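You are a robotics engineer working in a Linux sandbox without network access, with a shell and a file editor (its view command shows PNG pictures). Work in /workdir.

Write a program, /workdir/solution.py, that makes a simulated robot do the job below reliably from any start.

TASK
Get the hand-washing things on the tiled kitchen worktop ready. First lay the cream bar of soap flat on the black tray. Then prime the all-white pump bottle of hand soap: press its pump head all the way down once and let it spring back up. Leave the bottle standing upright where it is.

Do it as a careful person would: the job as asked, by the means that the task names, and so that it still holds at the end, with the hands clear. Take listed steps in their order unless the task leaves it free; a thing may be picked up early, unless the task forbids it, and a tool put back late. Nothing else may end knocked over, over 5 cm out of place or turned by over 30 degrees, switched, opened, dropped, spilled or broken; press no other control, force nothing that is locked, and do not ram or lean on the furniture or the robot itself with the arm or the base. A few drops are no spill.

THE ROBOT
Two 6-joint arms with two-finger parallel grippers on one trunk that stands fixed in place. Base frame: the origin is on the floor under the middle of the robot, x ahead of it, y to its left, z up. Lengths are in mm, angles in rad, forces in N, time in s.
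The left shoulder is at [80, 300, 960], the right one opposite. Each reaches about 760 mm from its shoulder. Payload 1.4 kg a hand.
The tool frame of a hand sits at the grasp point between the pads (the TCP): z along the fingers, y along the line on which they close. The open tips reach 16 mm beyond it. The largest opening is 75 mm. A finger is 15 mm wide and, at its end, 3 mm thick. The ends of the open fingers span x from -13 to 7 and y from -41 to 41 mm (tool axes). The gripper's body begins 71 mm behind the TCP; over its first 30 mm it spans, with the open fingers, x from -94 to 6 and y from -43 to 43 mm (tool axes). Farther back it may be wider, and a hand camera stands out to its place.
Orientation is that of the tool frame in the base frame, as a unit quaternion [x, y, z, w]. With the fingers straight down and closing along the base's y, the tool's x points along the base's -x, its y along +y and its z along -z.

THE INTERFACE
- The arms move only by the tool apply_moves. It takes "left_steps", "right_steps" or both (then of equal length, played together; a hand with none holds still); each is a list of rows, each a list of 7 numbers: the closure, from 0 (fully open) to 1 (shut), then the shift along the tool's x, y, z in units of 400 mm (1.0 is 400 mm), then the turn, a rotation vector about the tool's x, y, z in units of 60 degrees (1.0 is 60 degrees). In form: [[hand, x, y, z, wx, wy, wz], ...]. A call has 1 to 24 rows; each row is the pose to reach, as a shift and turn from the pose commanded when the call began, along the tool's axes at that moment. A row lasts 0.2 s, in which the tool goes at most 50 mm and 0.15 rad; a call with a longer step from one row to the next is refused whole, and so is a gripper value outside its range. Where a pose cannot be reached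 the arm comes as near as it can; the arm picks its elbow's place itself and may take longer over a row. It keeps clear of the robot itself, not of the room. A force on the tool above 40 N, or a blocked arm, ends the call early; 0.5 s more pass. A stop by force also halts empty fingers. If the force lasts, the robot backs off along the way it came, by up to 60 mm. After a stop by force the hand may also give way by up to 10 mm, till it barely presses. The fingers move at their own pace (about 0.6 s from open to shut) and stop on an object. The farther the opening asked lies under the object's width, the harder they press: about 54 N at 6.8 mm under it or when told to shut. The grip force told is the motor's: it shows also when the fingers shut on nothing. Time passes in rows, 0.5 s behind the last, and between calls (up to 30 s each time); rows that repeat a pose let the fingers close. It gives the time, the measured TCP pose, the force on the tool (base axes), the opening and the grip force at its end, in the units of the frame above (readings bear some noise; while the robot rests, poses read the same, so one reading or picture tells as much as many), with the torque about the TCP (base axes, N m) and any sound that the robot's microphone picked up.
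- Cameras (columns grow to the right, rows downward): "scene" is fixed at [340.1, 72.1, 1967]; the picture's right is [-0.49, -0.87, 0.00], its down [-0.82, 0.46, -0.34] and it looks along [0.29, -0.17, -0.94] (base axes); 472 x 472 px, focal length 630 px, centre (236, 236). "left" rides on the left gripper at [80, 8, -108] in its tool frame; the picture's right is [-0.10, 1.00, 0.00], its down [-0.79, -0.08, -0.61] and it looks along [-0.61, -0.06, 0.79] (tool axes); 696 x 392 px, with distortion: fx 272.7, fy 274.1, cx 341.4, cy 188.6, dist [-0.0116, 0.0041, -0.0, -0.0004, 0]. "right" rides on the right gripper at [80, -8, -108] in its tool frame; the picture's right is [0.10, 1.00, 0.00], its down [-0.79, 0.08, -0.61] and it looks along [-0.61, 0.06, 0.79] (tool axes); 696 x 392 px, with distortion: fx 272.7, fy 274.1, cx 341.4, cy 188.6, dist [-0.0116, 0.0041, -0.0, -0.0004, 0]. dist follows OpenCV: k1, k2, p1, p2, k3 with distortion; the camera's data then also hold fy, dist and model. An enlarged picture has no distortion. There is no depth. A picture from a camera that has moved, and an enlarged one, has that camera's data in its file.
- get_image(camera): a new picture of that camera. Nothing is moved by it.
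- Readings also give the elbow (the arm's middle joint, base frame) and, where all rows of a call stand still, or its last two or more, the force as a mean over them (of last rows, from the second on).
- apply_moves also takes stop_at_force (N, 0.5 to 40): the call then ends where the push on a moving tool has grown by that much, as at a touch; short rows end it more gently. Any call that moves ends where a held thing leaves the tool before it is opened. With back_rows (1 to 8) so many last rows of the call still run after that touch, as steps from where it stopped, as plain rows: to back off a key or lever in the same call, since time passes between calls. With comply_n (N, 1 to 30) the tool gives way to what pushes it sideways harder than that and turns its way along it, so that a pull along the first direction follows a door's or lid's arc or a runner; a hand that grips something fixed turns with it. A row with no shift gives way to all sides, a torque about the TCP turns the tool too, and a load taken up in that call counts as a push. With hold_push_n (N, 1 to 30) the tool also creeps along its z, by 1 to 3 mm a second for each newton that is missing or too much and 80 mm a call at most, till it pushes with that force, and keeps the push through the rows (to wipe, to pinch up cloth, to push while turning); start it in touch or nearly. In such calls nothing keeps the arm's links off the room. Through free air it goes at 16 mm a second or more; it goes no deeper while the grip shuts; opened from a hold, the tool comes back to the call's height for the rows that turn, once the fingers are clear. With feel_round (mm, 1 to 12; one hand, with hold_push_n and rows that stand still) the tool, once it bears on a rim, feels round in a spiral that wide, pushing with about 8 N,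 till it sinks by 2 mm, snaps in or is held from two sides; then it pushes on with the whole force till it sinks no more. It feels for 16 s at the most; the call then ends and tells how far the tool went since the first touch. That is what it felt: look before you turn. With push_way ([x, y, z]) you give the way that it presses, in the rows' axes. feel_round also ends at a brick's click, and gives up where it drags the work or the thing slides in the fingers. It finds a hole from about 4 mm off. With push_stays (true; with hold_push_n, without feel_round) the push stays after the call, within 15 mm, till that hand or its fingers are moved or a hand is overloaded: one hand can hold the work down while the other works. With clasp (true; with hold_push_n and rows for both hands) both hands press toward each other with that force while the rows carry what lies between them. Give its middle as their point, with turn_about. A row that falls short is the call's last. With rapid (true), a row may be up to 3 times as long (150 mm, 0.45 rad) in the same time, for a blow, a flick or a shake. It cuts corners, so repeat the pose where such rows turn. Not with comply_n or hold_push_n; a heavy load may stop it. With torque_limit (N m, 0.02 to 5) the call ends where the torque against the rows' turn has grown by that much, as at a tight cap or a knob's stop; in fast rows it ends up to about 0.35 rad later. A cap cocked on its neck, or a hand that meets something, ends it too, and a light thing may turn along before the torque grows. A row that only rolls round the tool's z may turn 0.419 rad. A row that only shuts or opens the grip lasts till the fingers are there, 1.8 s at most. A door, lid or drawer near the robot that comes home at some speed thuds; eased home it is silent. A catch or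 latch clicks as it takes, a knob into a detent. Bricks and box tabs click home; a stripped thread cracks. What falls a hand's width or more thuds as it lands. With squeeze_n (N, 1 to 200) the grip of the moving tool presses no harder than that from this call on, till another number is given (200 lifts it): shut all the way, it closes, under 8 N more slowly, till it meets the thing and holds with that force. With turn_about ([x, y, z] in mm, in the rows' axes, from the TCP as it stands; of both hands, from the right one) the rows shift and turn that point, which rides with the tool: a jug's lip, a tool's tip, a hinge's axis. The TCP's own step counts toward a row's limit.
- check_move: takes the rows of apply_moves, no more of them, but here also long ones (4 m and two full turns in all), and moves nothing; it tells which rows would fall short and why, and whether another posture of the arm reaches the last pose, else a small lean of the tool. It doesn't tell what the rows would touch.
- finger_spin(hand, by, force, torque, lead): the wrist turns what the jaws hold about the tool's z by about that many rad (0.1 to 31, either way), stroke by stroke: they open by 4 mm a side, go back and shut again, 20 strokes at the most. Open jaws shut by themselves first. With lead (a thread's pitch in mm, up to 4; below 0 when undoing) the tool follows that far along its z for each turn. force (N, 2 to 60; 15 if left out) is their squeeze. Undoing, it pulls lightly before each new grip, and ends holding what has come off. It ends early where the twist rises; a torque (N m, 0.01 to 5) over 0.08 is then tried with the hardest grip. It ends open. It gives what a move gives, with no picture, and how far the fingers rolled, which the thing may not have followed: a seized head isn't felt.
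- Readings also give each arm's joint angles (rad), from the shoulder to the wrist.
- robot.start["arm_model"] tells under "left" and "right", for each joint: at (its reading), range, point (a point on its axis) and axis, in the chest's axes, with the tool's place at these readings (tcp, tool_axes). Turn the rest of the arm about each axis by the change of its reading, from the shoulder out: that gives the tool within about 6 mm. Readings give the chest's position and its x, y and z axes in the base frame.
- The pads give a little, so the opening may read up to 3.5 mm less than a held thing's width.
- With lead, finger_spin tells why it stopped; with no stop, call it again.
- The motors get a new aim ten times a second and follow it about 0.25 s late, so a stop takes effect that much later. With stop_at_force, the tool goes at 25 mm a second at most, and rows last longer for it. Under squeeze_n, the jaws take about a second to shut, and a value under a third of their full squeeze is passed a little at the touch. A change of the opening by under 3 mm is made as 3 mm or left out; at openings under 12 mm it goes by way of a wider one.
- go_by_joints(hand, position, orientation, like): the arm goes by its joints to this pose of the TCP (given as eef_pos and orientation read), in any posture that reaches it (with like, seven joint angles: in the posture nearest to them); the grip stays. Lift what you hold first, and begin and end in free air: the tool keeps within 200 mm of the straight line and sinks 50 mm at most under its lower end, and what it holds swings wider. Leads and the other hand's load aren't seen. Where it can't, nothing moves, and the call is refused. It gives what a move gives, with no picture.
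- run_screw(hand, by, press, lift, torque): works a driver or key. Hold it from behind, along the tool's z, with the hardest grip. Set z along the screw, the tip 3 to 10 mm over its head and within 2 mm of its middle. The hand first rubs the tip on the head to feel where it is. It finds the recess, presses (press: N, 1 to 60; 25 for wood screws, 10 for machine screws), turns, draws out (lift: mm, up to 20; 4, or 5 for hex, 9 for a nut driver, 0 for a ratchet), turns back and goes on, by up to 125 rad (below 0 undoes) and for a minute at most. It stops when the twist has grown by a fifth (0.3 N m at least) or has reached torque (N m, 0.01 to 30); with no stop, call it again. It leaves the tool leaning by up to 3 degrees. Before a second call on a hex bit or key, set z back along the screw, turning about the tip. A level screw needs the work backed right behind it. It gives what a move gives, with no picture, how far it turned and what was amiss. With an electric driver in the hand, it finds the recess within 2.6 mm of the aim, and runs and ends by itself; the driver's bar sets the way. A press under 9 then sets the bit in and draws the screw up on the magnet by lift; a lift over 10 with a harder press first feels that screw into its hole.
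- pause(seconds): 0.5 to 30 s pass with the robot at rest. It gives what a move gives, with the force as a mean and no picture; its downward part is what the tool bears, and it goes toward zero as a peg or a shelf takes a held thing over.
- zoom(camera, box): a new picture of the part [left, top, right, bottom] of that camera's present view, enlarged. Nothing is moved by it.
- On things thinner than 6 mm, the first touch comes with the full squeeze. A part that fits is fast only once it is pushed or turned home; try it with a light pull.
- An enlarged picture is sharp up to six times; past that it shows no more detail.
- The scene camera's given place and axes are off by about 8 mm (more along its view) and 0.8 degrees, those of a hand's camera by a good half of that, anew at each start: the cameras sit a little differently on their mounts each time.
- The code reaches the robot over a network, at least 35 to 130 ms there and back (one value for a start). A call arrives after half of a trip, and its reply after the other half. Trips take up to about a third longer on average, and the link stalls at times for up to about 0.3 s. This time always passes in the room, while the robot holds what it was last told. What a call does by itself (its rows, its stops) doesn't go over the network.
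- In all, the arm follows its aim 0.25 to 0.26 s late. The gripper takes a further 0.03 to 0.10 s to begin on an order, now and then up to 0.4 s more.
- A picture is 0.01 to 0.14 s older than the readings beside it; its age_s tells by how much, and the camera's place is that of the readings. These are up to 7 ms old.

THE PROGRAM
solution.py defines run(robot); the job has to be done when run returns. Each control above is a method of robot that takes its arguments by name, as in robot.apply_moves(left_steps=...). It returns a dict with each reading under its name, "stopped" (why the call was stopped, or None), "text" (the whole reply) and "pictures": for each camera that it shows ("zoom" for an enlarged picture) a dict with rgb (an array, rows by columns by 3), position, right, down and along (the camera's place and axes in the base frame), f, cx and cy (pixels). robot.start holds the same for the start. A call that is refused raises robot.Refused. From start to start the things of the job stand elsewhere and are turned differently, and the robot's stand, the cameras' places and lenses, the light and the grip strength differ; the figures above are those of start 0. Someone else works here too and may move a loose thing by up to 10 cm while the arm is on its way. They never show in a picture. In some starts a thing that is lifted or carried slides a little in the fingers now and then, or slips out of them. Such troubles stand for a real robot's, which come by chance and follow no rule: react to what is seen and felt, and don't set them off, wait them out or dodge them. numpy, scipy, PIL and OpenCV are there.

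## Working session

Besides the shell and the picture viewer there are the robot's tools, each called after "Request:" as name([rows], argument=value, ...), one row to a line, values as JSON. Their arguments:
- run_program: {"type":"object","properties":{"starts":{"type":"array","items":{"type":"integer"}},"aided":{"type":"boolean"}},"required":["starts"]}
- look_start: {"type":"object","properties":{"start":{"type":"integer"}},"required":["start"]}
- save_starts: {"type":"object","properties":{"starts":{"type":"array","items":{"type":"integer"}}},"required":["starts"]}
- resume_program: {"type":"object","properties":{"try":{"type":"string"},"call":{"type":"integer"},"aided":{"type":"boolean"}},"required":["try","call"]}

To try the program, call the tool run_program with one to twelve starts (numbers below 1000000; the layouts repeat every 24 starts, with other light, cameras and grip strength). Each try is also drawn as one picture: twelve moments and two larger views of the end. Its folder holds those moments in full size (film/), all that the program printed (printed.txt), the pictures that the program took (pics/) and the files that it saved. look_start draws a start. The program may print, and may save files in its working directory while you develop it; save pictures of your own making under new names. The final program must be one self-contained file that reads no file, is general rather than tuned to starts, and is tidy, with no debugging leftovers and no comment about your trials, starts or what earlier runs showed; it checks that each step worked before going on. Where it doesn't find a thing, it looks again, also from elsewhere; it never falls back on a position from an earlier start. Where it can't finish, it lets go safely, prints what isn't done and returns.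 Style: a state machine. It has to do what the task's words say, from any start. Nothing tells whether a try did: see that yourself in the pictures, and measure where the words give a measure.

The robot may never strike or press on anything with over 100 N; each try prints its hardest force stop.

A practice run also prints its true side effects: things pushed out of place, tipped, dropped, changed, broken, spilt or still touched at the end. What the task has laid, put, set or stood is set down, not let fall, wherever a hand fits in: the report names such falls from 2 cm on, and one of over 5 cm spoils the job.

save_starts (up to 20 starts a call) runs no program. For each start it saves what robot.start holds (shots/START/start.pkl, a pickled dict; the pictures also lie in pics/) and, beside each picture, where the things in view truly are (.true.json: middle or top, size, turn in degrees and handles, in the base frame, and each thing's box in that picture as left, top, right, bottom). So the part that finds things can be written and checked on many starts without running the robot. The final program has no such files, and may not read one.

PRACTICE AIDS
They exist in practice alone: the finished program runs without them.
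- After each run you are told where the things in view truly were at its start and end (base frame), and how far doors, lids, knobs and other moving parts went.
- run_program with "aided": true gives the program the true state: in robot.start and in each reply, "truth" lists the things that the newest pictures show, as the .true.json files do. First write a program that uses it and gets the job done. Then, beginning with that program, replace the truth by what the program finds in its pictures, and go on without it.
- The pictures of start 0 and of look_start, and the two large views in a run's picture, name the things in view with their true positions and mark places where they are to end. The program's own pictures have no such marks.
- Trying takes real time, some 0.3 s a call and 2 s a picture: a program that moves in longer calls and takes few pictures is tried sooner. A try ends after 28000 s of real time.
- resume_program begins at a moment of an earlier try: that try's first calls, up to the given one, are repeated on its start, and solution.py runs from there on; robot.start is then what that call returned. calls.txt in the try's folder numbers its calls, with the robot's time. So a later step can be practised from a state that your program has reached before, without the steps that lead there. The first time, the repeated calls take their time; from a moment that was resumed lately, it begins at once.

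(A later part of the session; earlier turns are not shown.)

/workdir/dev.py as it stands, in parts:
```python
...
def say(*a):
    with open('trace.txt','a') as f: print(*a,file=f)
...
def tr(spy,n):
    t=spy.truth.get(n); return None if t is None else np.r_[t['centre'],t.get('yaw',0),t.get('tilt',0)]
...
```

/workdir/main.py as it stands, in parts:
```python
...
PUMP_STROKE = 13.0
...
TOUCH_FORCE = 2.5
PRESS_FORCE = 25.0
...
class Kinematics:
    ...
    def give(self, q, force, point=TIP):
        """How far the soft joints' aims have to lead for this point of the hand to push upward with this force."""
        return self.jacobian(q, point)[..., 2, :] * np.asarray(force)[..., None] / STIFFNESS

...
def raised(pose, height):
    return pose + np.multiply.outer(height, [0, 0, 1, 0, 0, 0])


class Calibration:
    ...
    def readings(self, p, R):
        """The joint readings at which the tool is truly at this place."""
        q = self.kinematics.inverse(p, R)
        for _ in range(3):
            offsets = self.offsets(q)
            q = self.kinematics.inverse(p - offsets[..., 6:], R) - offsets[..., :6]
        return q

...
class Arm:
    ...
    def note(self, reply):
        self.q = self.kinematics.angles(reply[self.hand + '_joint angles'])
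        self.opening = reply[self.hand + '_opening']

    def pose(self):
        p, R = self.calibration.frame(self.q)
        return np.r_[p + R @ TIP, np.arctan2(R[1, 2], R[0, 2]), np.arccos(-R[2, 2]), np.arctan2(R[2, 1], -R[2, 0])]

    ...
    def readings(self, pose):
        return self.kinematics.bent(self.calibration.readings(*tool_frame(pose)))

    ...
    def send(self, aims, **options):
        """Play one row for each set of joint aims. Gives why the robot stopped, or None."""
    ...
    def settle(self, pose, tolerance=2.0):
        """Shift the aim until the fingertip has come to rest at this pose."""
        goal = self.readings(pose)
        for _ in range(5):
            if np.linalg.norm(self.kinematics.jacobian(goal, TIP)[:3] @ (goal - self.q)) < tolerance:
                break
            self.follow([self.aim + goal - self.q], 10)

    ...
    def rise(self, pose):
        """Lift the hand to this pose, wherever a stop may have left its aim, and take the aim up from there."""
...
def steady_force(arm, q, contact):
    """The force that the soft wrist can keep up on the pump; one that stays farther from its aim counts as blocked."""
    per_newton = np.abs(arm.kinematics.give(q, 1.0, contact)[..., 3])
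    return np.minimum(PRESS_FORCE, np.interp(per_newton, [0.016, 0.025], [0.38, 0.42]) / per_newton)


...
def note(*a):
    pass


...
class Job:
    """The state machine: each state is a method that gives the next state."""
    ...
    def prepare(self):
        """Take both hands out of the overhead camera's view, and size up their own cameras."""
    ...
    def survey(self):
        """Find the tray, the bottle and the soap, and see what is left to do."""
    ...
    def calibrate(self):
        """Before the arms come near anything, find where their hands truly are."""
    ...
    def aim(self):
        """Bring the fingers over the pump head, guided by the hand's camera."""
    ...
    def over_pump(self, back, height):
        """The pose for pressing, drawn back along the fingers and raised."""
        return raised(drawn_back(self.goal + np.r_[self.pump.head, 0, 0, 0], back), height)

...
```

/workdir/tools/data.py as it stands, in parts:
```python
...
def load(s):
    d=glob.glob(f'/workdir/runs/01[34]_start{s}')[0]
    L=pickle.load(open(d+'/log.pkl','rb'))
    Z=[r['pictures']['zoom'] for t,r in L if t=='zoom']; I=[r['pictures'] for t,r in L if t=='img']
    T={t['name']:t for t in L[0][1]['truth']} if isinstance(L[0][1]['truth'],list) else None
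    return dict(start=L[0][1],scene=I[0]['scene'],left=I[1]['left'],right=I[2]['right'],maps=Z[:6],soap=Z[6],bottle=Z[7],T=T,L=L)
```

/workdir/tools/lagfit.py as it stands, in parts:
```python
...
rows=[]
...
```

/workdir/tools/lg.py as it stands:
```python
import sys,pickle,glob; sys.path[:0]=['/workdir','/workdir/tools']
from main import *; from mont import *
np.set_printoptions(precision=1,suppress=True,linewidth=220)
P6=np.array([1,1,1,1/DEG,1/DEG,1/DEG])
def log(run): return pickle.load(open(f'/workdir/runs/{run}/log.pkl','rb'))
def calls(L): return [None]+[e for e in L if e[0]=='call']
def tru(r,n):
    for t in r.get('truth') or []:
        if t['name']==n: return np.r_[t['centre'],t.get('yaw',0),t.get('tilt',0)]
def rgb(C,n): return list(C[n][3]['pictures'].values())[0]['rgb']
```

```bash
cd /workdir && cp solution_v1.py solution.py && cat > tools/need.py <<'EOF'
import sys,glob,pickle,numpy as np
np.set_printoptions(precision=1,suppress=True,linewidth=200)
for d in sorted(glob.glob(f'/workdir/runs/{sys.argv[1]}_*')):
    try: o=pickle.load(open(d+'/need.pkl','rb'))
    except Exception as e: print(d,'no data'); continue
    need=[];needF=[]
    for S in o['stairs']:
        S=S[S[:,1]>0.3]
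        a=np.polyfit(S[:,1],np.abs(S[:,2])/S[:,5],1); need.append(np.polyval(a,13))
        b=np.polyfit(S[:,1],S[:,3],1); needF.append(np.polyval(b,13))
    print(d[-4:],'dist %.0f'%o['dist'],'seen to %.1f mm'%max(S[:,1].max() for S in o['stairs']),'need(aim)',np.array(need),'need(read)',np.array(needF),'| steady %.1f'%o['steady'],'read',o['mean'] and o['mean'][2],'| depth by latch %.1f'%(13+o['control']-o['held']),(o['stop'] or 'ok')[11:18])
EOF
python3 tools/need.py 069; md5sum solution.py
```

```text
4812 dist 640 seen to 6.8 mm need(aim) [18.3 19.4] need(read) [18.  17.9] | steady 25.0 read 23.05 | depth by latch 21.8 row 13 
4813 dist 595 seen to 6.5 mm need(aim) [19.1 18.9] need(read) [19.5 17.7] | steady 25.0 read 22.09 | depth by latch 19.1 row 13 
4814 dist 750 seen to 6.7 mm need(aim) [14.5 17. ] need(read) [12.5 16.9] | steady 20.5 read 17.84 | depth by latch 13.2 row 13 
4815 dist 703 seen to 5.7 mm need(aim) [20.4 18.8] need(read) [17.5 16.1] | steady 21.2 read 19.41 | depth by latch 23.9 row 13 
4816 dist 721 seen to 5.3 mm need(aim) [16.8 20. ] need(read) [11.7 15.4] | steady 21.0 read 19.02 | depth by latch 27.7 row 13 
4817 dist 757 seen to 3.8 mm need(aim) [19.7 17.2] need(read) [14.3 28. ] | steady 18.6 read 17.54 | depth by latch 22.7 row 13 
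4818 dist 554 seen to 6.1 mm need(aim) [17.8 18.1] need(read) [14.9 19.7] | steady 24.5 read 21.66 | depth by latch 26.5 row 13 
4819 dist 613 seen to 6.8 mm need(aim) [19.3 18.6] need(read) [15.1 14.1] | steady 25.0 read 21.95 | depth by latch 14.8 row 13 
4820 dist 777 seen to 4.7 mm need(aim) [17.7 12.7] need(read) [ 9. 18.] | steady 17.1 read 17.78 | depth by latch 46.9 row 13 
4821 dist 558 seen to 6.0 mm need(aim) [17.9 18.9] need(read) [16.6 20. ] | steady 23.9 read 22.33 | depth by latch 24.6 row 13 
4822 dist 768 seen to 3.4 mm need(aim) [21.1 21.3] need(read) [18.1 22.1] | steady 17.0 read 16.28 | depth by latch 30.1 row 13 
4823 dist 697 seen to 4.2 mm need(aim) [20.1 20.2] need(read) [20.1 21.7] | steady 21.2 read 20.22 | depth by latch 20.2 row 13 
1b10d2dc05515ddab8252da93242a4d8  solution.py
```

```bash
cd /workdir && md5sum solution.py && python3 - <<'EOF'
import sys,pickle
sys.path.insert(0,'/workdir')
from main import *
np.set_printoptions(precision=1,suppress=True,linewidth=220)
for s in (4814,4822,4820):
    L=pickle.load(open(f'runs/069_start{s}/log.pkl','rb'))
    C=[e for e in L if e[0]=='call']
    print('==',s,len(C))
    k0=[i for i,e in enumerate(C) if e[3].get('stopped')][0]
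    for i,e in enumerate(C):
        if i<k0-2 or e[1]!='apply_moves': continue
        r=e[3]; rows=np.array(e[2]['right_steps'])
        print(i+1,len(rows),rows[-1,1:4]*400,rows[-1,4:]*60,'t',r['clock'],np.array(r['right_eef_pos']),np.degrees(r['right_joint angles'])[[0,1,3,4,5,6]],np.array(r['right_force']),(r['stopped'] or '')[:75])
    if s==4814: print(C[k0][3]['text'][:700])
EOF
cat tools/lagfit.py | head -40; python3 -c "
import numpy as np; a=np.load('/workdir/tools/lag.npy'); print(a.shape)"
```

```text
1b10d2dc05515ddab8252da93242a4d8  solution.py
== 4814 92
88 8 [45.6 -1.  -5.1] [ 0.2  4.4 -3.8] t 108.0 [ 738.4 -103.5 1096.4] [ 25.4  58.1  43.9 -21.8 132.4  -1.4] [7.5 3.9 3.6] 
90 13 [209.5 -38.5 -42.9] [  1.2  24.3 -23.3] t 111.9 [ 734.7 -102.3 1104.8] [ 25.6  56.8  47.6 -28.  132.7  -1. ] [-12.2  -5.4   0.7] stopped in row 13 (right hand): the arm was blocked (hand on something outs
91 8 [-43.8   6.4   7.8] [0. 0. 0.] t 114.7 [ 742.3  -99.1 1135.7] [ 25.5  62.1  30.6 -16.1 132.2  -0.8] [-3.7 -2.  -3.9] stopped in row 8 (right hand): the force on the tool passed its limit at 40
92 9 [20.9 -7.7 -0.9] [ 0.3  2.6 -3.1] t 115.5 [ 746.3  -97.1 1106.4] [ 25.5  63.2  32.3 -15.7 132.1  -0.7] [5.9 3.2 0.3] stopped in row 2 (right hand): the force on the tool passed its limit at 40
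clock: 111.9
left_eef_pos: [366.7, 354.0, 999.0]
left_orientation: [-0.082, 0.95, 0.025, 0.299]
left_force: [-0.2, -0.7, -0.6]
left_mean force: [-0.86, 0.03, -0.28]
left_torque: [0.01, 0.0, 0.0]
left_opening: 74.9
left_finger_force: 0.1
left_joint angles: [-0.175, -0.237, 0.0, 2.03, 0.74, 1.569, -0.002]
left_elbow: [19.0, 293.2, 1216.9]
right_eef_pos: [734.7, -102.3, 1104.8]
right_orientation: [0.146, 0.626, -0.065, 0.763]
right_force: [-12.2, -5.4, 0.7]
right_mean force: [2.59, 1.31, 17.84]
right_torque: [-0.02, 0.02, 0.01]
right_opening: 9.0
right_finger_force: 0.0
right_joint angles: [0.447, 0.991, 0.0, 0.831, -0.489, 2.316, -0.017]
right_elbow: [276.9, -196.0, 1104.0]
right joints allow 
== 4822 98
59 4 [ 7.4 -0.5 -0.3] [ 0.1  1.  -0.1] t 66.2 [ 797.4 -181.  1074.5] [  9.6  61.   42.6 -20.5  93.1   4. ] [3.5 1.3 6. ] 
60 4 [ 7.4 -0.5 -0.2] [ 0.1  1.  -0.1] t 67.6 [ 797.5 -181.4 1074.1] [  9.6  61.   42.6 -20.5  93.1   4. ] [5.  0.9 6.8] 
61 4 [ 7.4 -0.5 -0.2] [ 0.1  1.  -0.1] t 69.5 [ 796.9 -180.5 1085.1] [  9.7  60.6  43.1 -23.1  93.2   4.1] [-0.6 -0.3  1.2] stopped in row 4 (right hand): the arm was blocked (hand on something outsi
63 10 [-5.8 -1.8  2.8] [ 0.1  3.2 -0.5] t 73.8 [ 797.7 -182.2 1087.9] [  9.5  62.   35.6 -12.5  93.1   3.9] [-9.6 -1.4 -2.2] 
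64 4 [-10.2   2.3   0.3] [-0.2 -1.8  0.2] t 75.2 [ 798.4 -181.  1092.2] [  9.6  62.5  34.4 -12.6  93.    4. ] [5.5 1.2 1.5] 
65 4 [-6.2  0.  -1. ] [ 0.1 -1.   0.1] t 76.6 [ 798.5 -181.1 1082.6] [  9.6  62.2  36.7 -14.1  93.    4. ] [9.7 1.7 0.4] 
66 5 [-16.4   0.8   0.2] [ 0.  -1.6  0.1] t 78.2 [ 797.6 -181.4 1102.3] [  9.6  61.8  35.2 -14.5  93.    4. ] [ 8.   1.4 -0.1] 
67 6 [ 3.8  0.3 -3.9] [ 0.3  1.  -0.2] t 80.0 [ 793.8 -181.5 1094.9] [  9.7  59.9  39.3 -15.2  93.4   3.8] [10.6  2.2  0.4] 
68 3 [-3.6  1.7  0.9] [-0.2 -0.5  0.1] t 81.2 [ 792.9 -181.  1107.9] [  9.8  59.6  38.  -14.9  93.4   3.8] [-2.6 -1.2 -0.1] 
69 4 [10.1 -0.7  0.2] [ 0.   0.8 -0. ] t 82.7 [ 793.1 -180.8 1108.1] [  9.8  59.7  37.9 -15.1  93.4   3.8] [-4.1 -1.6 -0.6] 
70 4 [10.5 -0.8 -0.2] [ 0.  1. -0.] t 84.1 [ 793.9 -181.3 1097.3] [  9.7  59.9  39.2 -15.8  93.2   4. ] [-6.6 -1.4 -0.5] 
71 6 [15.3  1.  -1.4] [ 0.   0.3 -0.3] t 85.9 [ 795.  -179.6 1081.4] [  9.8  60.3  41.5 -17.8  93.3   3.9] [3.  0.3 1.8] 
72 7 [35.6 -4.7 -5.1] [ 0.4  5.3 -0.2] t 87.9 [ 795.8 -181.1 1078.2] [  9.7  60.3  42.8 -19.9  93.2   4. ] [-0.7  0.3  2.2] 
74 4 [ 7.8 -1.2  1. ] [0.  0.6 0.1] t 89.5 [ 795.8 -181.3 1078.1] [  9.6  60.3  42.7 -19.6  93.2   4. ] [-1.   0.1  2.3] 
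75 4 [ 7.3 -0.5 -0.4] [ 0.1  1.  -0.1] t 91.0 [ 795.8 -180.8 1077.4] [  9.7  60.4  42.7 -19.7  93.2   4. ] [4.  1.1 4.3] 
76 4 [ 7.3 -0.5 -0.4] [ 0.1  1.  -0.1] t 92.5 [ 795.7 -180.9 1077. ] [  9.7  60.3  42.7 -19.5  93.2   3.9] [0.5 0.5 2.7] 
77 4 [ 7.3 -0.5 -0.3] [ 0.1  1.  -0.1] t 93.9 [ 796.  -181.5 1075.9] [  9.6  60.4  43.  -20.1  93.2   4.1] [ 1.5 -1.   4.7] 
78 4 [ 7.3 -0.5 -0.3] [ 0.1  1.  -0.1] t 95.3 [ 795.9 -181.4 1075.2] [  9.6  60.4  43.3 -20.3  93.2   4. ] [ 0.1 -0.2  4.1] 
79 4 [ 7.3 -0.5 -0.3] [ 0.1  1.  -0.1] t 96.7 [ 796.  -181.4 1074.7] [  9.6  60.4  43.2 -20.2  93.2   4. ] [4.7 1.4 6.3] 
80 4 [ 7.3 -0.5 -0.2] [ 0.1  1.  -0.1] t 98.1 [ 795.8 -180.9 1074. ] [  9.7  60.3  43.8 -21.   93.2   4. ] [5.  1.5 7. ] 
81 4 [ 7.3 -0.5 -0.2] [ 0.1  1.  -0.1] t 99.5 [ 795.4 -180.9 1073.5] [  9.7  60.3  44.  -21.   93.2   4.1] [2.  0.9 6.3] 
82 5 [-57.9   3.9  -2.2] [-0.5 -8.   0.6] t 101.1 [ 795.  -180.9 1078.8] [  9.7  60.   43.1 -19.6  93.2   4.1] [-8.2 -1.8  0.4] 
83 12 [-53.6   3.7   2.4] [-0.3 -5.4  0.2] t 104.2 [ 795.9 -180.8 1098.2] [  9.7  61.   36.9 -14.6  93.2   3.9] [-8.4 -1.3 -2. ] 
84 7 [-4.5  3.7 -3.9] [-0.1 -1.2 -0.1] t 106.2 [ 794.6 -179.3 1082.8] [  9.8  60.2  41.1 -17.1  93.2   3.7] [ 1.1 -0.2 -1.3] 
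85 10 [55.7 -6.  -5.2] [ 0.5  6.9 -0.3] t 108.8 [ 795.  -179.3 1078.7] [  9.8  60.2  42.3 -18.8  93.3   3.8] [-1.6 -0.6  2.9] 
87 6 [-27.    1.8   0.6] [-0.5 -5.7  0.3] t 110.8 [ 795.7 -179.8 1081.3] [  9.8  60.2  44.  -22.9  93.2   3.7] [8.5 1.9 1.4] 
88 8 [-44.4   3.3   6.8] [0. 0. 0.] t 113.1 [ 794.3 -179.8 1117.7] [ 9.8 61.9 30.7 -9.4 93.2  3.7] [-13.   -2.   -2.9] 
89 12 [ 4.4 -0.8 -2.5] [ 0.1 -0.9  0.3] t 116.1 [ 798.1 -179.6 1093.2] [  9.7  62.7  33.6 -11.8  93.2   3.7] [10.8  2.   1.7] 
90 5 [-5.9  1.6 -3.2] [-0.1 -0.7  0.1] t 117.7 [ 793.3 -179.4 1100.1] [  9.8  60.   37.9 -14.   93.3   3.8] [10.4  2.1  2.1] 
91 6 [19.4  1.6  0.2] [-0.   0.1  0.1] t 119.5 [ 794.2 -178.1 1090.6] [ 10.   60.   40.7 -17.7  93.4   3.8] [0.2 0.3 0.4] 
92 9 [49.4 -6.3 -5. ] [ 0.5  6.4 -0.7] t 122.0 [ 795.3 -178.5 1079.1] [  9.9  60.4  42.  -18.6  93.3   3.9] [0.2 0.2 2.5] 
94 13 [223.  -18.6 -59. ] [ 2.  33.1 -2.2] t 125.9 [ 795.  -177.9 1081.2] [  9.9  60.   45.4 -25.1  93.3   3.8] [-11.4  -1.4   1.3] stopped in row 13 (right hand): the arm was blocked (hand on something outs
95 8 [-44.2   3.4   7.6] [0. 0. 0.] t 128.2 [ 798.4 -177.1 1100.7] [10.  65.2 25.9 -5.5 93.3  3.8] [-12.2  -1.9  -2.1] 
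96 9 [12.7 -3.7 -4.1] [0.4 2.5 0.2] t 130.6 [ 798.  -178.3 1082.5] [ 9.9 64.4 29.2 -5.6 93.3  4. ] [8.2 1.1 2.4] 
97 8 [-21.1   1.2  -3.2] [-0.3 -4.2  0.1] t 132.8 [ 795.1 -179.2 1093.7] [  9.8  61.3  35.3 -11.3  93.3   3.9] [10.   2.1  1.4] 
98 4 [-9.7  2.2  1.3] [-0.2 -1.5  0.1] t 134.2 [ 792.8 -179.2 1121.2] [  9.9  60.8  33.  -11.6  93.3   3.9] [-7.4 -1.4 -2.7] 
== 4820 95
58 4 [ 7.4 -0.3 -0.1] [ 0.  1. -0.] t 65.4 [ 754.7  -17.  1061.3] [ 22.4  62.9  39.2 -16.4  91.5   2.5] [0.3 0.8 4.6] 
59 4 [ 7.3 -0.3 -0.1] [ 0.  1. -0.] t 66.9 [ 754.7  -17.4 1061. ] [ 22.3  62.9  38.9 -15.7  91.5   2.5] [ 0.6 -0.2  4.8] 
60 4 [ 7.3 -0.3 -0.1] [ 0.  1. -0.] t 68.8 [ 755.   -16.9 1071.7] [ 22.3  62.8  38.7 -17.5  91.5   2.6] [2.4 0.5 1.3] stopped in row 4 (right hand): the arm was blocked (hand on something outsi
62 12 [-24.9   1.7  -1.3] [-0.   0.9  0. ] t 73.6 [ 753.2  -18.4 1073.6] [22.3 63.6 32.9 -8.4 91.5  2.6] [-2.1 -1.  -2. ] 
63 4 [-11.3   0.7   0.7] [-0.1 -2.2  0.1] t 75.1 [ 753.5  -17.5 1083.1] [22.3 63.5 32.4 -9.4 91.5  2.6] [6.9 2.7 1. ] 
64 9 [28.8 -6.4  2.6] [ 0.1  0.9 -0.2] t 77.5 [ 756.   -18.9 1080.7] [ 22.1  63.5  34.6 -13.2  91.4   2.6] [-0.4  0.1  2.1] 
65 7 [37.9  0.6 -4.6] [ 0.2  5.5 -0. ] t 79.6 [ 755.7  -18.  1065.5] [ 22.2  63.5  36.4 -13.6  91.4   2.4] [2.  1.3 3.5] 
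67 4 [ 7.1  0.5 -0.3] [ 0.1  1.2 -0.1] t 81.3 [ 755.6  -18.  1064.8] [ 22.2  63.6  36.3 -13.2  91.4   2.4] [-5.2 -2.6  1.9] 
68 4 [ 7.4 -0.3 -0.2] [ 0.  1. -0.] t 82.7 [ 755.5  -18.1 1063.8] [ 22.3  63.6  36.7 -13.8  91.4   2.4] [3.7 1.  4.9] 
69 4 [ 7.4 -0.3 -0.2] [ 0.  1. -0.] t 84.2 [ 755.3  -17.7 1063.3] [ 22.3  63.6  36.5 -13.5  91.4   2.4] [-2.2 -0.6  2.6] 
70 4 [ 7.4 -0.3 -0.1] [ 0.  1. -0.] t 85.6 [ 755.3  -16.8 1062.5] [ 22.3  63.6  36.8 -13.7  91.4   2.4] [ 0.1 -1.5  4.4] 
71 4 [ 7.4 -0.3 -0.1] [ 0.  1. -0.] t 87.0 [ 755.5  -17.6 1062.2] [ 22.3  63.6  36.5 -13.3  91.4   2.5] [-6.3 -2.5  3.4] 
72 4 [ 7.4 -0.3 -0.1] [ 0.  1. -0.] t 88.5 [ 755.1  -17.3 1061.3] [ 22.3  63.6  36.5 -13.1  91.4   2.5] [-4.9 -1.7  3.7] 
73 4 [ 7.4 -0.3 -0. ] [ 0.  1. -0.] t 90.0 [ 755.6  -17.2 1060.5] [ 22.3  63.9  36.1 -12.7  91.4   2.5] [-6.6 -2.3  4.4] 
74 4 [ 7.4 -0.3  0. ] [ 0.  1. -0.] t 91.4 [ 756.   -17.6 1059.7] [ 22.3  63.8  36.8 -13.8  91.4   2.5] [3.9 1.8 6.5] 
75 5 [-58.4   2.4  -3.9] [-0.3 -8.   0.2] t 93.0 [ 755.9  -17.3 1065.2] [ 22.3  63.8  36.2 -13.7  91.3   2.6] [-5.1 -2.7  1.2] 
76 14 [-74.6  -0.5  -7.5] [ 0.1 -7.2 -0. ] t 96.5 [ 753.6  -20.5 1087.4] [22.2 63.  32.9 -9.9 91.6  2.3] [-0.8  1.  -2.8] 
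77 9 [28.7 -1.   3. ] [-0.4  0.8  0.5] t 99.0 [ 755.3  -19.9 1079.3] [ 22.   63.   35.5 -13.5  91.1   2.7] [4.  1.5 1.6] 
78 7 [38.9  0.1 -4.5] [ 0.2  5.6 -0.4] t 101.0 [ 754.5  -18.3 1066.7] [ 22.2  63.1  36.7 -12.9  91.1   2.6] [-2.9 -1.2  1.4] 
80 5 [-25.2   3.4  -0.6] [-0.5 -4.9  0.2] t 103.0 [ 754.4  -17.2 1068.9] [ 22.2  62.5  39.2 -17.1  91.1   2.6] [5.3 1.4 1.7] 
81 8 [-44.8   2.1   4.2] [0. 0. 0.] t 105.2 [ 752.6  -19.1 1114.6] [22.1 68.  17.5 -0.2 91.   2.7] [-5.7 -3.2 -0.2] 
82 12 [25.4  1.2 -2.2] [-0.   0.8 -0.2] t 108.3 [ 752.2  -16.9 1089. ] [22.3 63.5 31.3 -8.5 91.1  2.4] [-9.  -3.4 -0.1] 
83 3 [ 3.6 -2.6  0.1] [ 0.3 -0.4  0.1] t 109.5 [ 754.   -17.8 1081.4] [ 22.2  63.6  33.  -10.5  91.1   2.4] [-5.7 -3.  -1.4] 
84 3 [-4.1 -0.8 -0.7] [ 0.2 -0.2  0.1] t 110.8 [ 754.1  -18.1 1081.5] [ 22.3  63.5  33.2 -10.7  91.4   2.4] [ 0.7 -0.7  0.3] 
85 3 [-3.2 -1.5 -0.7] [ 0.1 -0.   0.1] t 112.0 [ 754.9  -19.4 1081.1] [ 22.1  63.5  33.2 -10.5  91.4   2.4] [5.7 2.5 0.9] 
86 3 [-4.   0.8 -0.6] [-0.1 -0.3  0.1] t 113.2 [ 754.7  -19.4 1078.3] [ 22.1  63.4  33.7 -10.6  91.4   2.5] [ 4.5  2.6 -0.8] 
87 3 [-7.2  0.8 -0.3] [-0.1 -0.6  0. ] t 114.5 [ 754.3  -20.3 1084.1] [22.1 63.4 32.7 -9.9 91.4  2.6] [ 6.3  3.  -0.8] 
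88 9 [24.   0.2  2.1] [-0.3  0.7 -0.3] t 117.0 [ 755.1  -18.2 1077.3] [ 22.2  63.5  34.3 -12.   91.4   2.7] [2.1 2.1 0.6] 
89 9 [51.1 -3.2 -4.3] [ 0.5  6.5 -0.3] t 119.4 [ 755.8  -17.6 1065. ] [ 22.2  63.5  36.5 -13.6  91.3   2.6] [10.   3.5  4.8] 
91 13 [224.9 -10.6 -55.4] [ 1.4 33.5 -0.8] t 123.4 [ 754.2  -16.2 1075.3] [ 22.3  62.1  41.3 -21.5  91.1   2.8] [-14.1  -5.2   0.7] stopped in row 13 (right hand): the arm was blocked (hand on something outs
92 8 [-44.5   2.3   6.3] [0. 0. 0.] t 125.5 [ 756.6  -16.7 1081.4] [22.2 70.3 17.3  0.9 91.1  2.8] [-5.  -2.1  1.2] 
93 8 [19.9 -2.  -8.2] [ 0.5  3.5 -0.5] t 127.7 [ 751.6  -18.4 1068.1] [22.3 63.9 31.6 -5.3 91.2  2.3] [5.9 2.2 2.5] 
94 5 [-21.9  -0.4  -0.5] [-0.  -3.8  0.4] t 129.4 [ 751.7  -19.3 1068.6] [22.2 63.2 33.3 -7.1 91.3  2.3] [-1.9 -0.1 -1.1] 
95 5 [-19.9   1.3   0.5] [-0.2 -3.   0.4] t 131.2 [ 752.2  -20.5 1095.2] [22.2 63.1 30.5 -7.5 91.5  2.5] [8.8 3.3 0.6] 
from lg import *
np.set_printoptions(precision=2)
rows=[]
for d in sorted(glob.glob('/workdir/runs/03[79]*')):
    run=d.split('/')[-1]; L=log(run); st=[e for e in L if e[0]=='start'][0][1]; K={h:Kinematics(st,h) for h in('left','right')}; state=''
    for e in L:
        if e[0]=='state': state=e[1]
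        if e[0]=='send' and not e[6] and state in('push','pick','calibrate'):
            _,h,q0,a0,aims,q1,_=e; k=K[h]; aims=k.bent(aims)
            if len(aims)<3: continue
            p=k.forward(q1)[0]
            if p[1]<-420: continue
            tail=aims[-1]-aims[max(len(aims)//2,0)-1]
            rows.append(np.r_[int(run.split('start')[1])+100*int(run[2]),h=='left',k.distance(p),len(aims),np.degrees(np.r_[q1-q0,tail,aims[-1]-q1-k.give(q1,SAG)]),np.degrees(q1)])
A=np.array(rows); np.save('lag.npy',A)
for j in range(6):
    dq,tail,lag=A[:,4+j],A[:,10+j],A[:,16+j]
    for nm,sel in (('+',(dq>1.5)&(tail>0.7)),('-',(dq<-1.5)&(tail<-0.7))):
        print(j,nm,*[f'r{lo}: n{(s).sum()} {np.median(lag[s]):.2f}±{np.std(lag[s]):.2f}' for lo,hi in((300,500),(500,620),(620,700),(700,800)) for s in [sel&(A[:,2]>=lo)&(A[:,2]<hi)] if s.any()])
(1343, 29)
```

```bash
cd /workdir && cat > exp_top.py <<'EOF'
import sys
sys.path.insert(0,'/workdir')
import dev,main,pickle
from main import *
def exp(robot):
    J=Job(robot); J.prepare(); J.survey(); J.calibrate(); J.survey(); J.aim(); J.touch()
    arm=J.arm; k=arm.kinematics; h=arm.hand
    def stroke(tag,tail):
        touch,contact=arm.pose(),J.pump.contact
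        steady=float(steady_force(arm,arm.q,contact)); peak=min(PRESS_FORCE,1.5*steady)
        F=np.r_[np.interp(range(1,12),[0,9],[TOUCH_FORCE,steady]),[steady+t*(peak-steady) for t in tail]]
        sunk=arm.readings(raised(touch,-np.minimum(F-TOUCH_FORCE,PUMP_STROKE-1)))
        t0=robot.pause(seconds=0.5)['clock']
        st=arm.send(sunk+k.give(sunk,-F,contact),rapid=True); r=robot.last
        dev.say('M',tag,'steady %.1f peak %.1f'%(steady,peak),'mean',r.get(h+'_mean force'),'t %.2f'%(r['clock']-t0),len(F),(st or 'ok')[11:18],dev.tr(robot,'hand soap bottle'))
        if st: arm.note(robot.pause(seconds=1))
        arm.rise(raised(touch,20)); arm.settle(J.over_pump(0,18),3); J.touch()
    for _ in range(2):
        stroke('no peak  ',[0.03,0,0])
        stroke('after top',[1,0,0])
    stroke('up to top',[1,1])
    arm.rise(raised(arm.pose(),25))
def run(robot):
    dev.run(robot,exp)
EOF
cp exp_top.py solution.py
```

```text
(no output)
```

Request:
run_program(starts=[4817,4820,4822,4823], aided=true)

```text
start 4817: the program ran to its end; ended at 173 s after 124 calls; force stops 0; side effects: none; picture: runs/070_start4817/film.png
truly, at the start (base frame, mm): bar of soap middle [576.0, 88.0, 892.0], turned 91.0 degrees; tea tray top [783.0, -122.0, 885.0], turned -117.0 degrees; hand soap pump middle [764.0, -159.0, 1050.0], slid to -0.0 (shut 0.0, open 13.0); left burner knob middle [507.0, -480.0, 780.0], turned to 0.0 degrees (shut 0.0, open 150.0); rear burner knob middle [507.0, -480.0, 700.0], turned to 0.0 degrees (shut 0.0, open 150.0); chopstick drawer middle [702.0, -111.0, 767.0], slid to 0.0 (shut 0.0, open 400.0); hand soap bottle middle [760.0, -166.0, 957.0], turned 153.0 degrees; right sink cupboard door middle [523.0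, 398.0, 505.0], turned to 0.0 degrees (shut 0.0, open 100.0); lacquer tray middle [783.0, -122.0, 889.0], turned -117.0 degrees
truly, at the end (base frame, mm): bar of soap middle [571.0, 23.0, 892.0], turned 90.0 degrees; tea tray top [783.0, -122.0, 885.0], turned -117.0 degrees; hand soap pump middle [768.0, -160.0, 1050.0], slid to -0.0 (shut 0.0, open 13.0); hand soap bottle middle [763.0, -167.0, 957.0], turned 147.0 degrees; lacquer tray middle [783.0, -122.0, 889.0], turned -117.0 degrees; chopstick drawer middle [702.0, -111.0, 767.0], slid to 0.0 (shut 0.0, open 400.0); kettle cord middle [1195.0, -136.0, 1067.0]
truly, parts that move: hand soap pump slides from 0 (shut) to 13 (open) mm: -0 at the start, -0 to 2 on the way, -0 at the end; left burner knob turns from 0 (shut) to 150 (open) degrees: 0 at the start, 0 to 0 on the way, 0 at the end; rear burner knob turns from 0 (shut) to 150 (open) degrees: 0 at the start, 0 to 0 on the way, 0 at the end; chopstick drawer slides from 0 (shut) to 400 (open) mm: 0 at the start, 0 to 0 on the way, 0 at the end; right sink cupboard door turns from 0 (shut) to 100 (open) degrees: 0 at the start, 0 to 0 on the way, 0 at the end

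start 4820: the program ran to its end; ended at 189 s after 118 calls; force stops 0; side effects: none; picture: runs/070_start4820/film.png
truly, at the start (base frame, mm): bar of soap middle [691.0, 161.0, 892.0], turned 72.0 degrees; tea tray top [709.0, -28.0, 885.0], turned 12.0 degrees; hand soap pump middle [750.0, -19.0, 1050.0], slid to -0.0 (shut 0.0, open 13.0); left burner knob middle [507.0, -430.0, 780.0], turned to 0.0 degrees (shut 0.0, open 150.0); rear burner knob middle [507.0, -430.0, 700.0], turned to 0.0 degrees (shut 0.0, open 150.0); chopstick drawer middle [702.0, -61.0, 767.0], slid to 0.0 (shut 0.0, open 400.0); lacquer tray middle [709.0, -28.0, 889.0], turned 12.0 degrees; right sink cupboard door middle [523.0, 448.0, 505.0], turned to 0.0 degrees (shut 0.0, open 100.0); fish grill drawer middle [602.0, -655.0, 704.0], slid to 0.0 (shut 0.0, open 320.0)
truly, at the end (base frame, mm): bar of soap middle [691.0, 161.0, 892.0], turned 72.0 degrees; tea tray top [709.0, -28.0, 885.0], turned 12.0 degrees; hand soap pump middle [754.0, -20.0, 1050.0], slid to -0.0 (shut 0.0, open 13.0); hand soap bottle middle [762.0, -18.0, 957.0], turned -74.0 degrees; lacquer tray middle [709.0, -28.0, 889.0], turned 12.0 degrees; chopstick drawer middle [702.0, -61.0, 767.0], slid to 0.0 (shut 0.0, open 400.0); kettle cord middle [1195.0, -86.0, 1067.0]
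truly, parts that move: hand soap pump slides from 0 (shut) to 13 (open) mm: -0 at the start, -0 to 3.5 on the way, -0 at the end; left burner knob turns from 0 (shut) to 150 (open) degrees: 0 at the start, 0 to 0 on the way, 0 at the end; rear burner knob turns from 0 (shut) to 150 (open) degrees: 0 at the start, 0 to 0 on the way, 0 at the end; chopstick drawer slides from 0 (shut) to 400 (open) mm: 0 at the start, 0 to 0 on the way, 0 at the end; right sink cupboard door turns from 0 (shut) to 100 (open) degrees: 0 at the start, 0 to 0 on the way, 0 at the end; fish grill drawer slides from 0 (shut) to 320 (open) mm: 0 at the start, 0 to 0 on the way, 0 at the end

start 4822: the program ran to its end; ended at 174 s after 116 calls; force stops 0; side effects: none; picture: runs/070_start4822/film.png
truly, at the start (base frame, mm): bar of soap middle [688.0, 101.0, 892.0], turned -12.0 degrees; tea tray top [794.0, -136.0, 885.0], turned -77.0 degrees; hand soap pump middle [804.0, -177.0, 1050.0], slid to -0.0 (shut 0.0, open 13.0); left burner knob middle [507.0, -480.0, 780.0], turned to 0.0 degrees (shut 0.0, open 150.0); rear burner knob middle [507.0, -480.0, 700.0], turned to -0.0 degrees (shut 0.0, open 150.0); chopstick drawer middle [702.0, -111.0, 767.0], slid to 0.0 (shut 0.0, open 400.0); right sink cupboard door middle [523.0, 398.0, 505.0], turned to 0.0 degrees (shut 0.0, open 100.0); lacquer tray middle [794.0, -136.0, 889.0], turned -77.0 degrees; hand soap bottle middle [806.0, -185.0, 957.0], turned -166.0 degrees
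truly, at the end (base frame, mm): bar of soap middle [688.0, 101.0, 892.0], turned -12.0 degrees; tea tray top [794.0, -136.0, 885.0], turned -77.0 degrees; hand soap pump middle [800.0, -177.0, 1050.0], slid to -0.0 (shut 0.0, open 13.0); hand soap bottle middle [802.0, -185.0, 957.0], turned -166.0 degrees; lacquer tray middle [794.0, -136.0, 889.0], turned -77.0 degrees; chopstick drawer middle [702.0, -111.0, 767.0], slid to 0.0 (shut 0.0, open 400.0); kettle plug middle [1161.0, -100.0, 985.0], turned -90.0 degrees; kettle cord middle [1195.0, -136.0, 1067.0]
truly, parts that move: hand soap pump slides from 0 (shut) to 13 (open) mm: -0 at the start, -0 to 3.1 on the way, -0 at the end; left burner knob turns from 0 (shut) to 150 (open) degrees: 0 at the start, 0 to 0 on the way, 0 at the end; rear burner knob turns from 0 (shut) to 150 (open) degrees: -0 at the start, -0 to -0 on the way, -0 at the end; chopstick drawer slides from 0 (shut) to 400 (open) mm: 0 at the start, 0 to 0 on the way, 0 at the end; right sink cupboard door turns from 0 (shut) to 100 (open) degrees: 0 at the start, 0 to 0 on the way, 0 at the end

start 4823: the program ran to its end; ended at 157 s after 121 calls; force stops 0; side effects: none; picture: runs/070_start4823/film.png
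truly, at the start (base frame, mm): bar of soap middle [635.0, 108.0, 892.0], turned -119.0 degrees; tea tray top [670.0, -145.0, 886.0], turned 8.0 degrees; hand soap pump middle [712.0, -139.0, 1051.0], slid to -0.0 (shut 0.0, open 13.0); left burner knob middle [507.0, -430.0, 780.0], turned to 0.0 degrees (shut 0.0, open 150.0); rear burner knob middle [507.0, -430.0, 700.0], turned to 0.0 degrees (shut 0.0, open 150.0); lacquer tray middle [670.0, -145.0, 890.0], turned 8.0 degrees; hand soap bottle middle [720.0, -138.0, 957.0], turned -82.0 degrees; chopstick drawer middle [702.0, -61.0, 767.0], slid to 0.0 (shut 0.0, open 400.0); right sink cupboard door middle [523.0, 448.0, 505.0], turned to 0.0 degrees (shut 0.0, open 100.0); fish grill drawer middle [602.0, -655.0, 704.0], slid to 0.0 (shut 0.0, open 320.0)
truly, at the end (base frame, mm): bar of soap middle [635.0, 108.0, 892.0], turned -119.0 degrees; tea tray top [670.0, -145.0, 886.0], turned 8.0 degrees; hand soap pump middle [711.0, -139.0, 1051.0], slid to -0.0 (shut 0.0, open 13.0); hand soap bottle middle [718.0, -138.0, 957.0], turned -82.0 degrees; lacquer tray middle [670.0, -145.0, 890.0], turned 8.0 degrees; chopstick drawer middle [702.0, -61.0, 767.0], slid to 0.0 (shut 0.0, open 400.0)
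truly, parts that move: hand soap pump slides from 0 (shut) to 13 (open) mm: -0 at the start, -0 to 4.1 on the way, -0 at the end; left burner knob turns from 0 (shut) to 150 (open) degrees: 0 at the start, 0 to 0 on the way, 0 at the end; rear burner knob turns from 0 (shut) to 150 (open) degrees: 0 at the start, 0 to 0 on the way, 0 at the end; chopstick drawer slides from 0 (shut) to 400 (open) mm: 0 at the start, 0 to 0 on the way, 0 at the end; right sink cupboard door turns from 0 (shut) to 100 (open) degrees: 0 at the start, 0 to 0 on the way, 0 at the end; fish grill drawer slides from 0 (shut) to 320 (open) mm: 0 at the start, 0 to 0 on the way, 0 at the end
```

```bash
cd /workdir && cp solution_v1.py solution.py && for d in runs/070_*; do echo $d; grep '^M' $d/trace.txt | cut -c1-200; done
```

```text
runs/070_start4817
M no peak   steady 18.5 peak 25.0 mean None t 3.80 14 row 14  [ 760. -167.  957.  151.    0.]
M after top steady 18.6 peak 25.0 mean None t 4.00 14 row 14  [ 761. -167.  957.  151.    0.]
M no peak   steady 18.6 peak 25.0 mean None t 3.90 14 row 14  [ 761. -167.  957.  150.    0.]
M after top steady 18.7 peak 25.0 mean None t 3.90 14 row 14  [ 762. -167.  957.  150.    0.]
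M up to top steady 18.6 peak 25.0 mean None t 3.40 13 row 13  [ 765. -168.  958.  149.    2.]
runs/070_start4820
M no peak   steady 17.0 peak 25.0 mean None t 4.00 14 row 14  [757. -18. 957. -78.   0.]
M after top steady 17.1 peak 25.0 mean None t 4.00 14 row 14  [756. -18. 958. -77.   1.]
M no peak   steady 17.1 peak 25.0 mean None t 3.90 14 row 14  [758. -17. 957. -77.   0.]
M after top steady 17.2 peak 25.0 mean None t 3.30 14 row 14  [762. -17. 957. -76.   1.]
M up to top steady 17.0 peak 25.0 mean None t 3.40 13 row 13  [759. -18. 958. -75.   2.]
runs/070_start4822
M no peak   steady 17.1 peak 25.0 mean None t 3.90 14 row 14  [ 805. -185.  957. -166.    0.]
M after top steady 17.1 peak 25.0 mean None t 4.00 14 row 14  [ 803. -185.  957. -166.    1.]
M no peak   steady 17.0 peak 25.0 mean None t 3.90 14 row 14  [ 805. -185.  957. -166.    0.]
M after top steady 17.1 peak 25.0 mean None t 3.90 14 row 14  [ 803. -185.  957. -166.    1.]
M up to top steady 17.1 peak 25.0 mean None t 3.40 13 row 13  [ 805. -185.  958. -167.    1.]
runs/070_start4823
M no peak   steady 21.1 peak 25.0 mean None t 3.80 14 row 14  [ 719. -138.  957.  -82.    0.]
M after top steady 21.2 peak 25.0 mean None t 3.80 14 row 14  [ 719. -138.  957.  -82.    0.]
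M no peak   steady 21.1 peak 25.0 mean None t 3.80 14 row 14  [ 719. -138.  957.  -82.    0.]
M after top steady 21.2 peak 25.0 mean None t 3.90 14 row 14  [ 719. -138.  957.  -82.    0.]
M up to top steady 21.2 peak 25.0 mean None t 3.40 13 row 13  [ 718. -138.  957.  -82.    0.]
```

```bash
cd /workdir && python3 - <<'EOF'
import sys,pickle,collections,glob
sys.path.insert(0,'/workdir')
from main import *
np.set_printoptions(precision=2,suppress=True,linewidth=220)
cnt=collections.Counter()
for d in glob.glob('runs/070_*')+glob.glob('runs/069_start482*')+glob.glob('runs/062_*'):
    for e in pickle.load(open(d+'/log.pkl','rb')):
        if e[0]!='call' or e[1]!='apply_moves' or 'right_steps' not in e[2]: continue
        rows=np.array(e[2]['right_steps']); n=1
        while n<len(rows) and np.abs(rows[-1-n]-rows[-1]).max()<1e-9: n+=1
        cnt[(min(n,5),bool(e[2].get('rapid')),bool(e[3]['stopped']),'right_mean force' in e[3])]+=1
for k in sorted(cnt): print('standing,rapid,stopped,mean',k,cnt[k])
L=pickle.load(open('runs/070_start4822/log.pkl','rb'))
e=[e for e in L if e[0]=='call' and e[3].get('stopped')][1]
print([l for l in e[3]['text'].split('\n') if not l.startswith('left')][:22])
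EOF
```

```text
standing,rapid,stopped,mean (1, False, False, False) 11
standing,rapid,stopped,mean (1, True, True, False) 3
standing,rapid,stopped,mean (2, False, False, False) 494
standing,rapid,stopped,mean (2, False, True, False) 1
standing,rapid,stopped,mean (2, True, False, False) 2
standing,rapid,stopped,mean (2, True, True, False) 24
standing,rapid,stopped,mean (3, False, False, False) 1
standing,rapid,stopped,mean (3, False, False, True) 66
standing,rapid,stopped,mean (3, False, True, True) 4
standing,rapid,stopped,mean (5, False, False, True) 11
standing,rapid,stopped,mean (5, False, True, True) 4
standing,rapid,stopped,mean (5, True, True, True) 6
['clock: 87.5', 'right_eef_pos: [794.6, -182.4, 1083.6]', 'right_orientation: [-0.01, 0.633, 0.075, 0.771]', 'right_force: [-10.9, -2.4, 1.1]', 'right_torque: [-0.04, 0.01, 0.05]', 'right_opening: 8.7', 'right_finger_force: 0.2', 'right_joint angles: [0.168, 1.042, 0.0, 0.826, -0.497, 1.627, 0.07]', 'right_elbow: [304.9, -259.1, 1092.9]', "right joints allow a turn about the tool's z of: [1.92, -2.094]", 'chest position: [-0.1, -0.1, 959.9]', 'chest axes: [[1.0, 0.0, 0.0], [0.0, 1.0, 0.0], [0.0, 0.0, 1.0]]', 'stops so far: 2', 'stopped in row 14 (right hand): the arm was blocked (hand on something outside); the commanded pose is now the measured one']
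```

```bash
cd /workdir && cat > exp_step.py <<'EOF'
import sys
sys.path.insert(0,'/workdir')
import dev,main,pickle
from main import *
def exp(robot):
    J=Job(robot); J.prepare(); J.survey(); J.calibrate(); J.survey(); J.aim(); J.touch()
    arm=J.arm; k=arm.kinematics; h=arm.hand
    def stroke(tag,profile):
        touch,contact=arm.pose(),J.pump.contact
        steady=float(steady_force(arm,arm.q,contact))
        F=np.array(profile(steady),float)
        sunk=arm.readings(raised(touch,-np.minimum(F-TOUCH_FORCE,PUMP_STROKE-1)))
        t0=robot.pause(seconds=0.5)['clock']
        st=arm.send(sunk+k.give(sunk,-F,contact),rapid=True); r=robot.last
        dev.say('M',tag,'last %.1f'%F[-1],'mean',r.get(h+'_mean force'),'t %.2f'%(r['clock']-t0),len(F),(st or 'ok')[11:18],dev.tr(robot,'hand soap bottle'))
        if st: arm.note(robot.pause(seconds=1))
        arm.rise(raised(touch,20)); arm.settle(J.over_pump(0,18),3); J.touch()
    for _ in range(4):
        stroke('step   ',lambda s:[4,6,s-9,s-9,s-9,s-9,s,s,s])
        stroke('settled',lambda s:[4,6,s-9,s-9,s-9,s-9,s-0.3,s-0.3,s-0.2,s-0.1,s,s,s])
    for _ in range(2):
        stroke('peak   ',lambda s:[*np.interp(range(1,12),[0,9],[TOUCH_FORCE,s]),25,25,25])
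    arm.rise(raised(arm.pose(),25))
def run(robot):
    dev.run(robot,exp)
EOF
cp exp_step.py solution.py
```

```text
(no output)
```

Request:
run_program(starts=[4817,4822,4823], aided=true)

```text
start 4817: the program ran to its end; ended at 273 s after 187 calls; force stops 0; side effects: none; picture: runs/071_start4817/film.png
truly, at the start (base frame, mm): bar of soap middle [576.0, 88.0, 892.0], turned 91.0 degrees; tea tray top [783.0, -122.0, 885.0], turned -117.0 degrees; hand soap pump middle [764.0, -159.0, 1050.0], slid to -0.0 (shut 0.0, open 13.0); left burner knob middle [507.0, -480.0, 780.0], turned to 0.0 degrees (shut 0.0, open 150.0); rear burner knob middle [507.0, -480.0, 700.0], turned to 0.0 degrees (shut 0.0, open 150.0); chopstick drawer middle [702.0, -111.0, 767.0], slid to 0.0 (shut 0.0, open 400.0); hand soap bottle middle [760.0, -166.0, 957.0], turned 153.0 degrees; right sink cupboard door middle [523.0, 398.0, 505.0], turned to 0.0 degrees (shut 0.0, open 100.0); lacquer tray middle [783.0, -122.0, 889.0], turned -117.0 degrees
truly, at the end (base frame, mm): bar of soap middle [546.0, 7.0, 892.0], turned 90.0 degrees; tea tray top [783.0, -122.0, 885.0], turned -117.0 degrees; hand soap pump middle [780.0, -157.0, 1050.0], slid to -0.0 (shut 0.0, open 13.0); hand soap bottle middle [775.0, -164.0, 957.0], turned 145.0 degrees; lacquer tray middle [783.0, -122.0, 889.0], turned -117.0 degrees; chopstick drawer middle [702.0, -111.0, 767.0], slid to 0.0 (shut 0.0, open 400.0); kettle cord middle [1195.0, -136.0, 1067.0]
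truly, parts that move: hand soap pump slides from 0 (shut) to 13 (open) mm: -0 at the start, -0 to 3.8 on the way, -0 at the end; left burner knob turns from 0 (shut) to 150 (open) degrees: 0 at the start, 0 to 0 on the way, 0 at the end; rear burner knob turns from 0 (shut) to 150 (open) degrees: 0 at the start, 0 to 0 on the way, 0 at the end; chopstick drawer slides from 0 (shut) to 400 (open) mm: 0 at the start, 0 to 0 on the way, 0 at the end; right sink cupboard door turns from 0 (shut) to 100 (open) degrees: 0 at the start, 0 to 0 on the way, 0 at the end

start 4822: the program ran to its end; ended at 283 s after 183 calls; force stops 0; side effects: none; picture: runs/071_start4822/film.png
truly, at the start (base frame, mm): bar of soap middle [688.0, 101.0, 892.0], turned -12.0 degrees; tea tray top [794.0, -136.0, 885.0], turned -77.0 degrees; hand soap pump middle [804.0, -177.0, 1050.0], slid to -0.0 (shut 0.0, open 13.0); left burner knob middle [507.0, -480.0, 780.0], turned to 0.0 degrees (shut 0.0, open 150.0); rear burner knob middle [507.0, -480.0, 700.0], turned to -0.0 degrees (shut 0.0, open 150.0); chopstick drawer middle [702.0, -111.0, 767.0], slid to 0.0 (shut 0.0, open 400.0); right sink cupboard door middle [523.0, 398.0, 505.0], turned to 0.0 degrees (shut 0.0, open 100.0); lacquer tray middle [794.0, -136.0, 889.0], turned -77.0 degrees; hand soap bottle middle [806.0, -185.0, 957.0], turned -166.0 degrees
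truly, at the end (base frame, mm): bar of soap middle [688.0, 101.0, 892.0], turned -12.0 degrees; tea tray top [794.0, -136.0, 885.0], turned -76.0 degrees; hand soap pump middle [799.0, -178.0, 1050.0], slid to -0.0 (shut 0.0, open 13.0); hand soap bottle middle [801.0, -186.0, 957.0], turned -167.0 degrees; lacquer tray middle [794.0, -136.0, 889.0], turned -76.0 degrees; chopstick drawer middle [702.0, -111.0, 767.0], slid to 0.0 (shut 0.0, open 400.0); kettle plug middle [1161.0, -100.0, 985.0], turned -90.0 degrees; kettle cord middle [1195.0, -136.0, 1067.0]
truly, parts that move: hand soap pump slides from 0 (shut) to 13 (open) mm: -0 at the start, -0 to 1.8 on the way, -0 at the end; left burner knob turns from 0 (shut) to 150 (open) degrees: 0 at the start, 0 to 0 on the way, 0 at the end; rear burner knob turns from 0 (shut) to 150 (open) degrees: -0 at the start, -0 to -0 on the way, -0 at the end; chopstick drawer slides from 0 (shut) to 400 (open) mm: 0 at the start, 0 to 0 on the way, 0 at the end; right sink cupboard door turns from 0 (shut) to 100 (open) degrees: 0 at the start, 0 to 0 on the way, 0 at the end

start 4823: the program ran to its end; ended at 241 s after 175 calls; force stops 0; side effects: none; picture: runs/071_start4823/film.png
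truly, at the start (base frame, mm): bar of soap middle [635.0, 108.0, 892.0], turned -119.0 degrees; tea tray top [670.0, -145.0, 886.0], turned 8.0 degrees; hand soap pump middle [712.0, -139.0, 1051.0], slid to -0.0 (shut 0.0, open 13.0); left burner knob middle [507.0, -430.0, 780.0], turned to 0.0 degrees (shut 0.0, open 150.0); rear burner knob middle [507.0, -430.0, 700.0], turned to 0.0 degrees (shut 0.0, open 150.0); lacquer tray middle [670.0, -145.0, 890.0], turned 8.0 degrees; hand soap bottle middle [720.0, -138.0, 957.0], turned -82.0 degrees; chopstick drawer middle [702.0, -61.0, 767.0], slid to 0.0 (shut 0.0, open 400.0); right sink cupboard door middle [523.0, 448.0, 505.0], turned to 0.0 degrees (shut 0.0, open 100.0); fish grill drawer middle [602.0, -655.0, 704.0], slid to 0.0 (shut 0.0, open 320.0)
truly, at the end (base frame, mm): bar of soap middle [635.0, 108.0, 892.0], turned -119.0 degrees; tea tray top [670.0, -145.0, 886.0], turned 8.0 degrees; hand soap pump middle [710.0, -138.0, 1051.0], slid to -0.0 (shut 0.0, open 13.0); hand soap bottle middle [718.0, -137.0, 957.0], turned -82.0 degrees; lacquer tray middle [670.0, -145.0, 890.0], turned 8.0 degrees; chopstick drawer middle [702.0, -61.0, 767.0], slid to 0.0 (shut 0.0, open 400.0); kettle plug middle [1161.0, -50.0, 985.0], turned -90.0 degrees
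truly, parts that move: hand soap pump slides from 0 (shut) to 13 (open) mm: -0 at the start, -0 to 4.8 on the way, -0 at the end; left burner knob turns from 0 (shut) to 150 (open) degrees: 0 at the start, 0 to 0 on the way, 0 at the end; rear burner knob turns from 0 (shut) to 150 (open) degrees: 0 at the start, 0 to 0 on the way, 0 at the end; chopstick drawer slides from 0 (shut) to 400 (open) mm: 0 at the start, 0 to 0 on the way, 0 at the end; right sink cupboard door turns from 0 (shut) to 100 (open) degrees: 0 at the start, 0 to 0 on the way, 0 at the end; fish grill drawer slides from 0 (shut) to 320 (open) mm: 0 at the start, 0 to 0 on the way, 0 at the end
```

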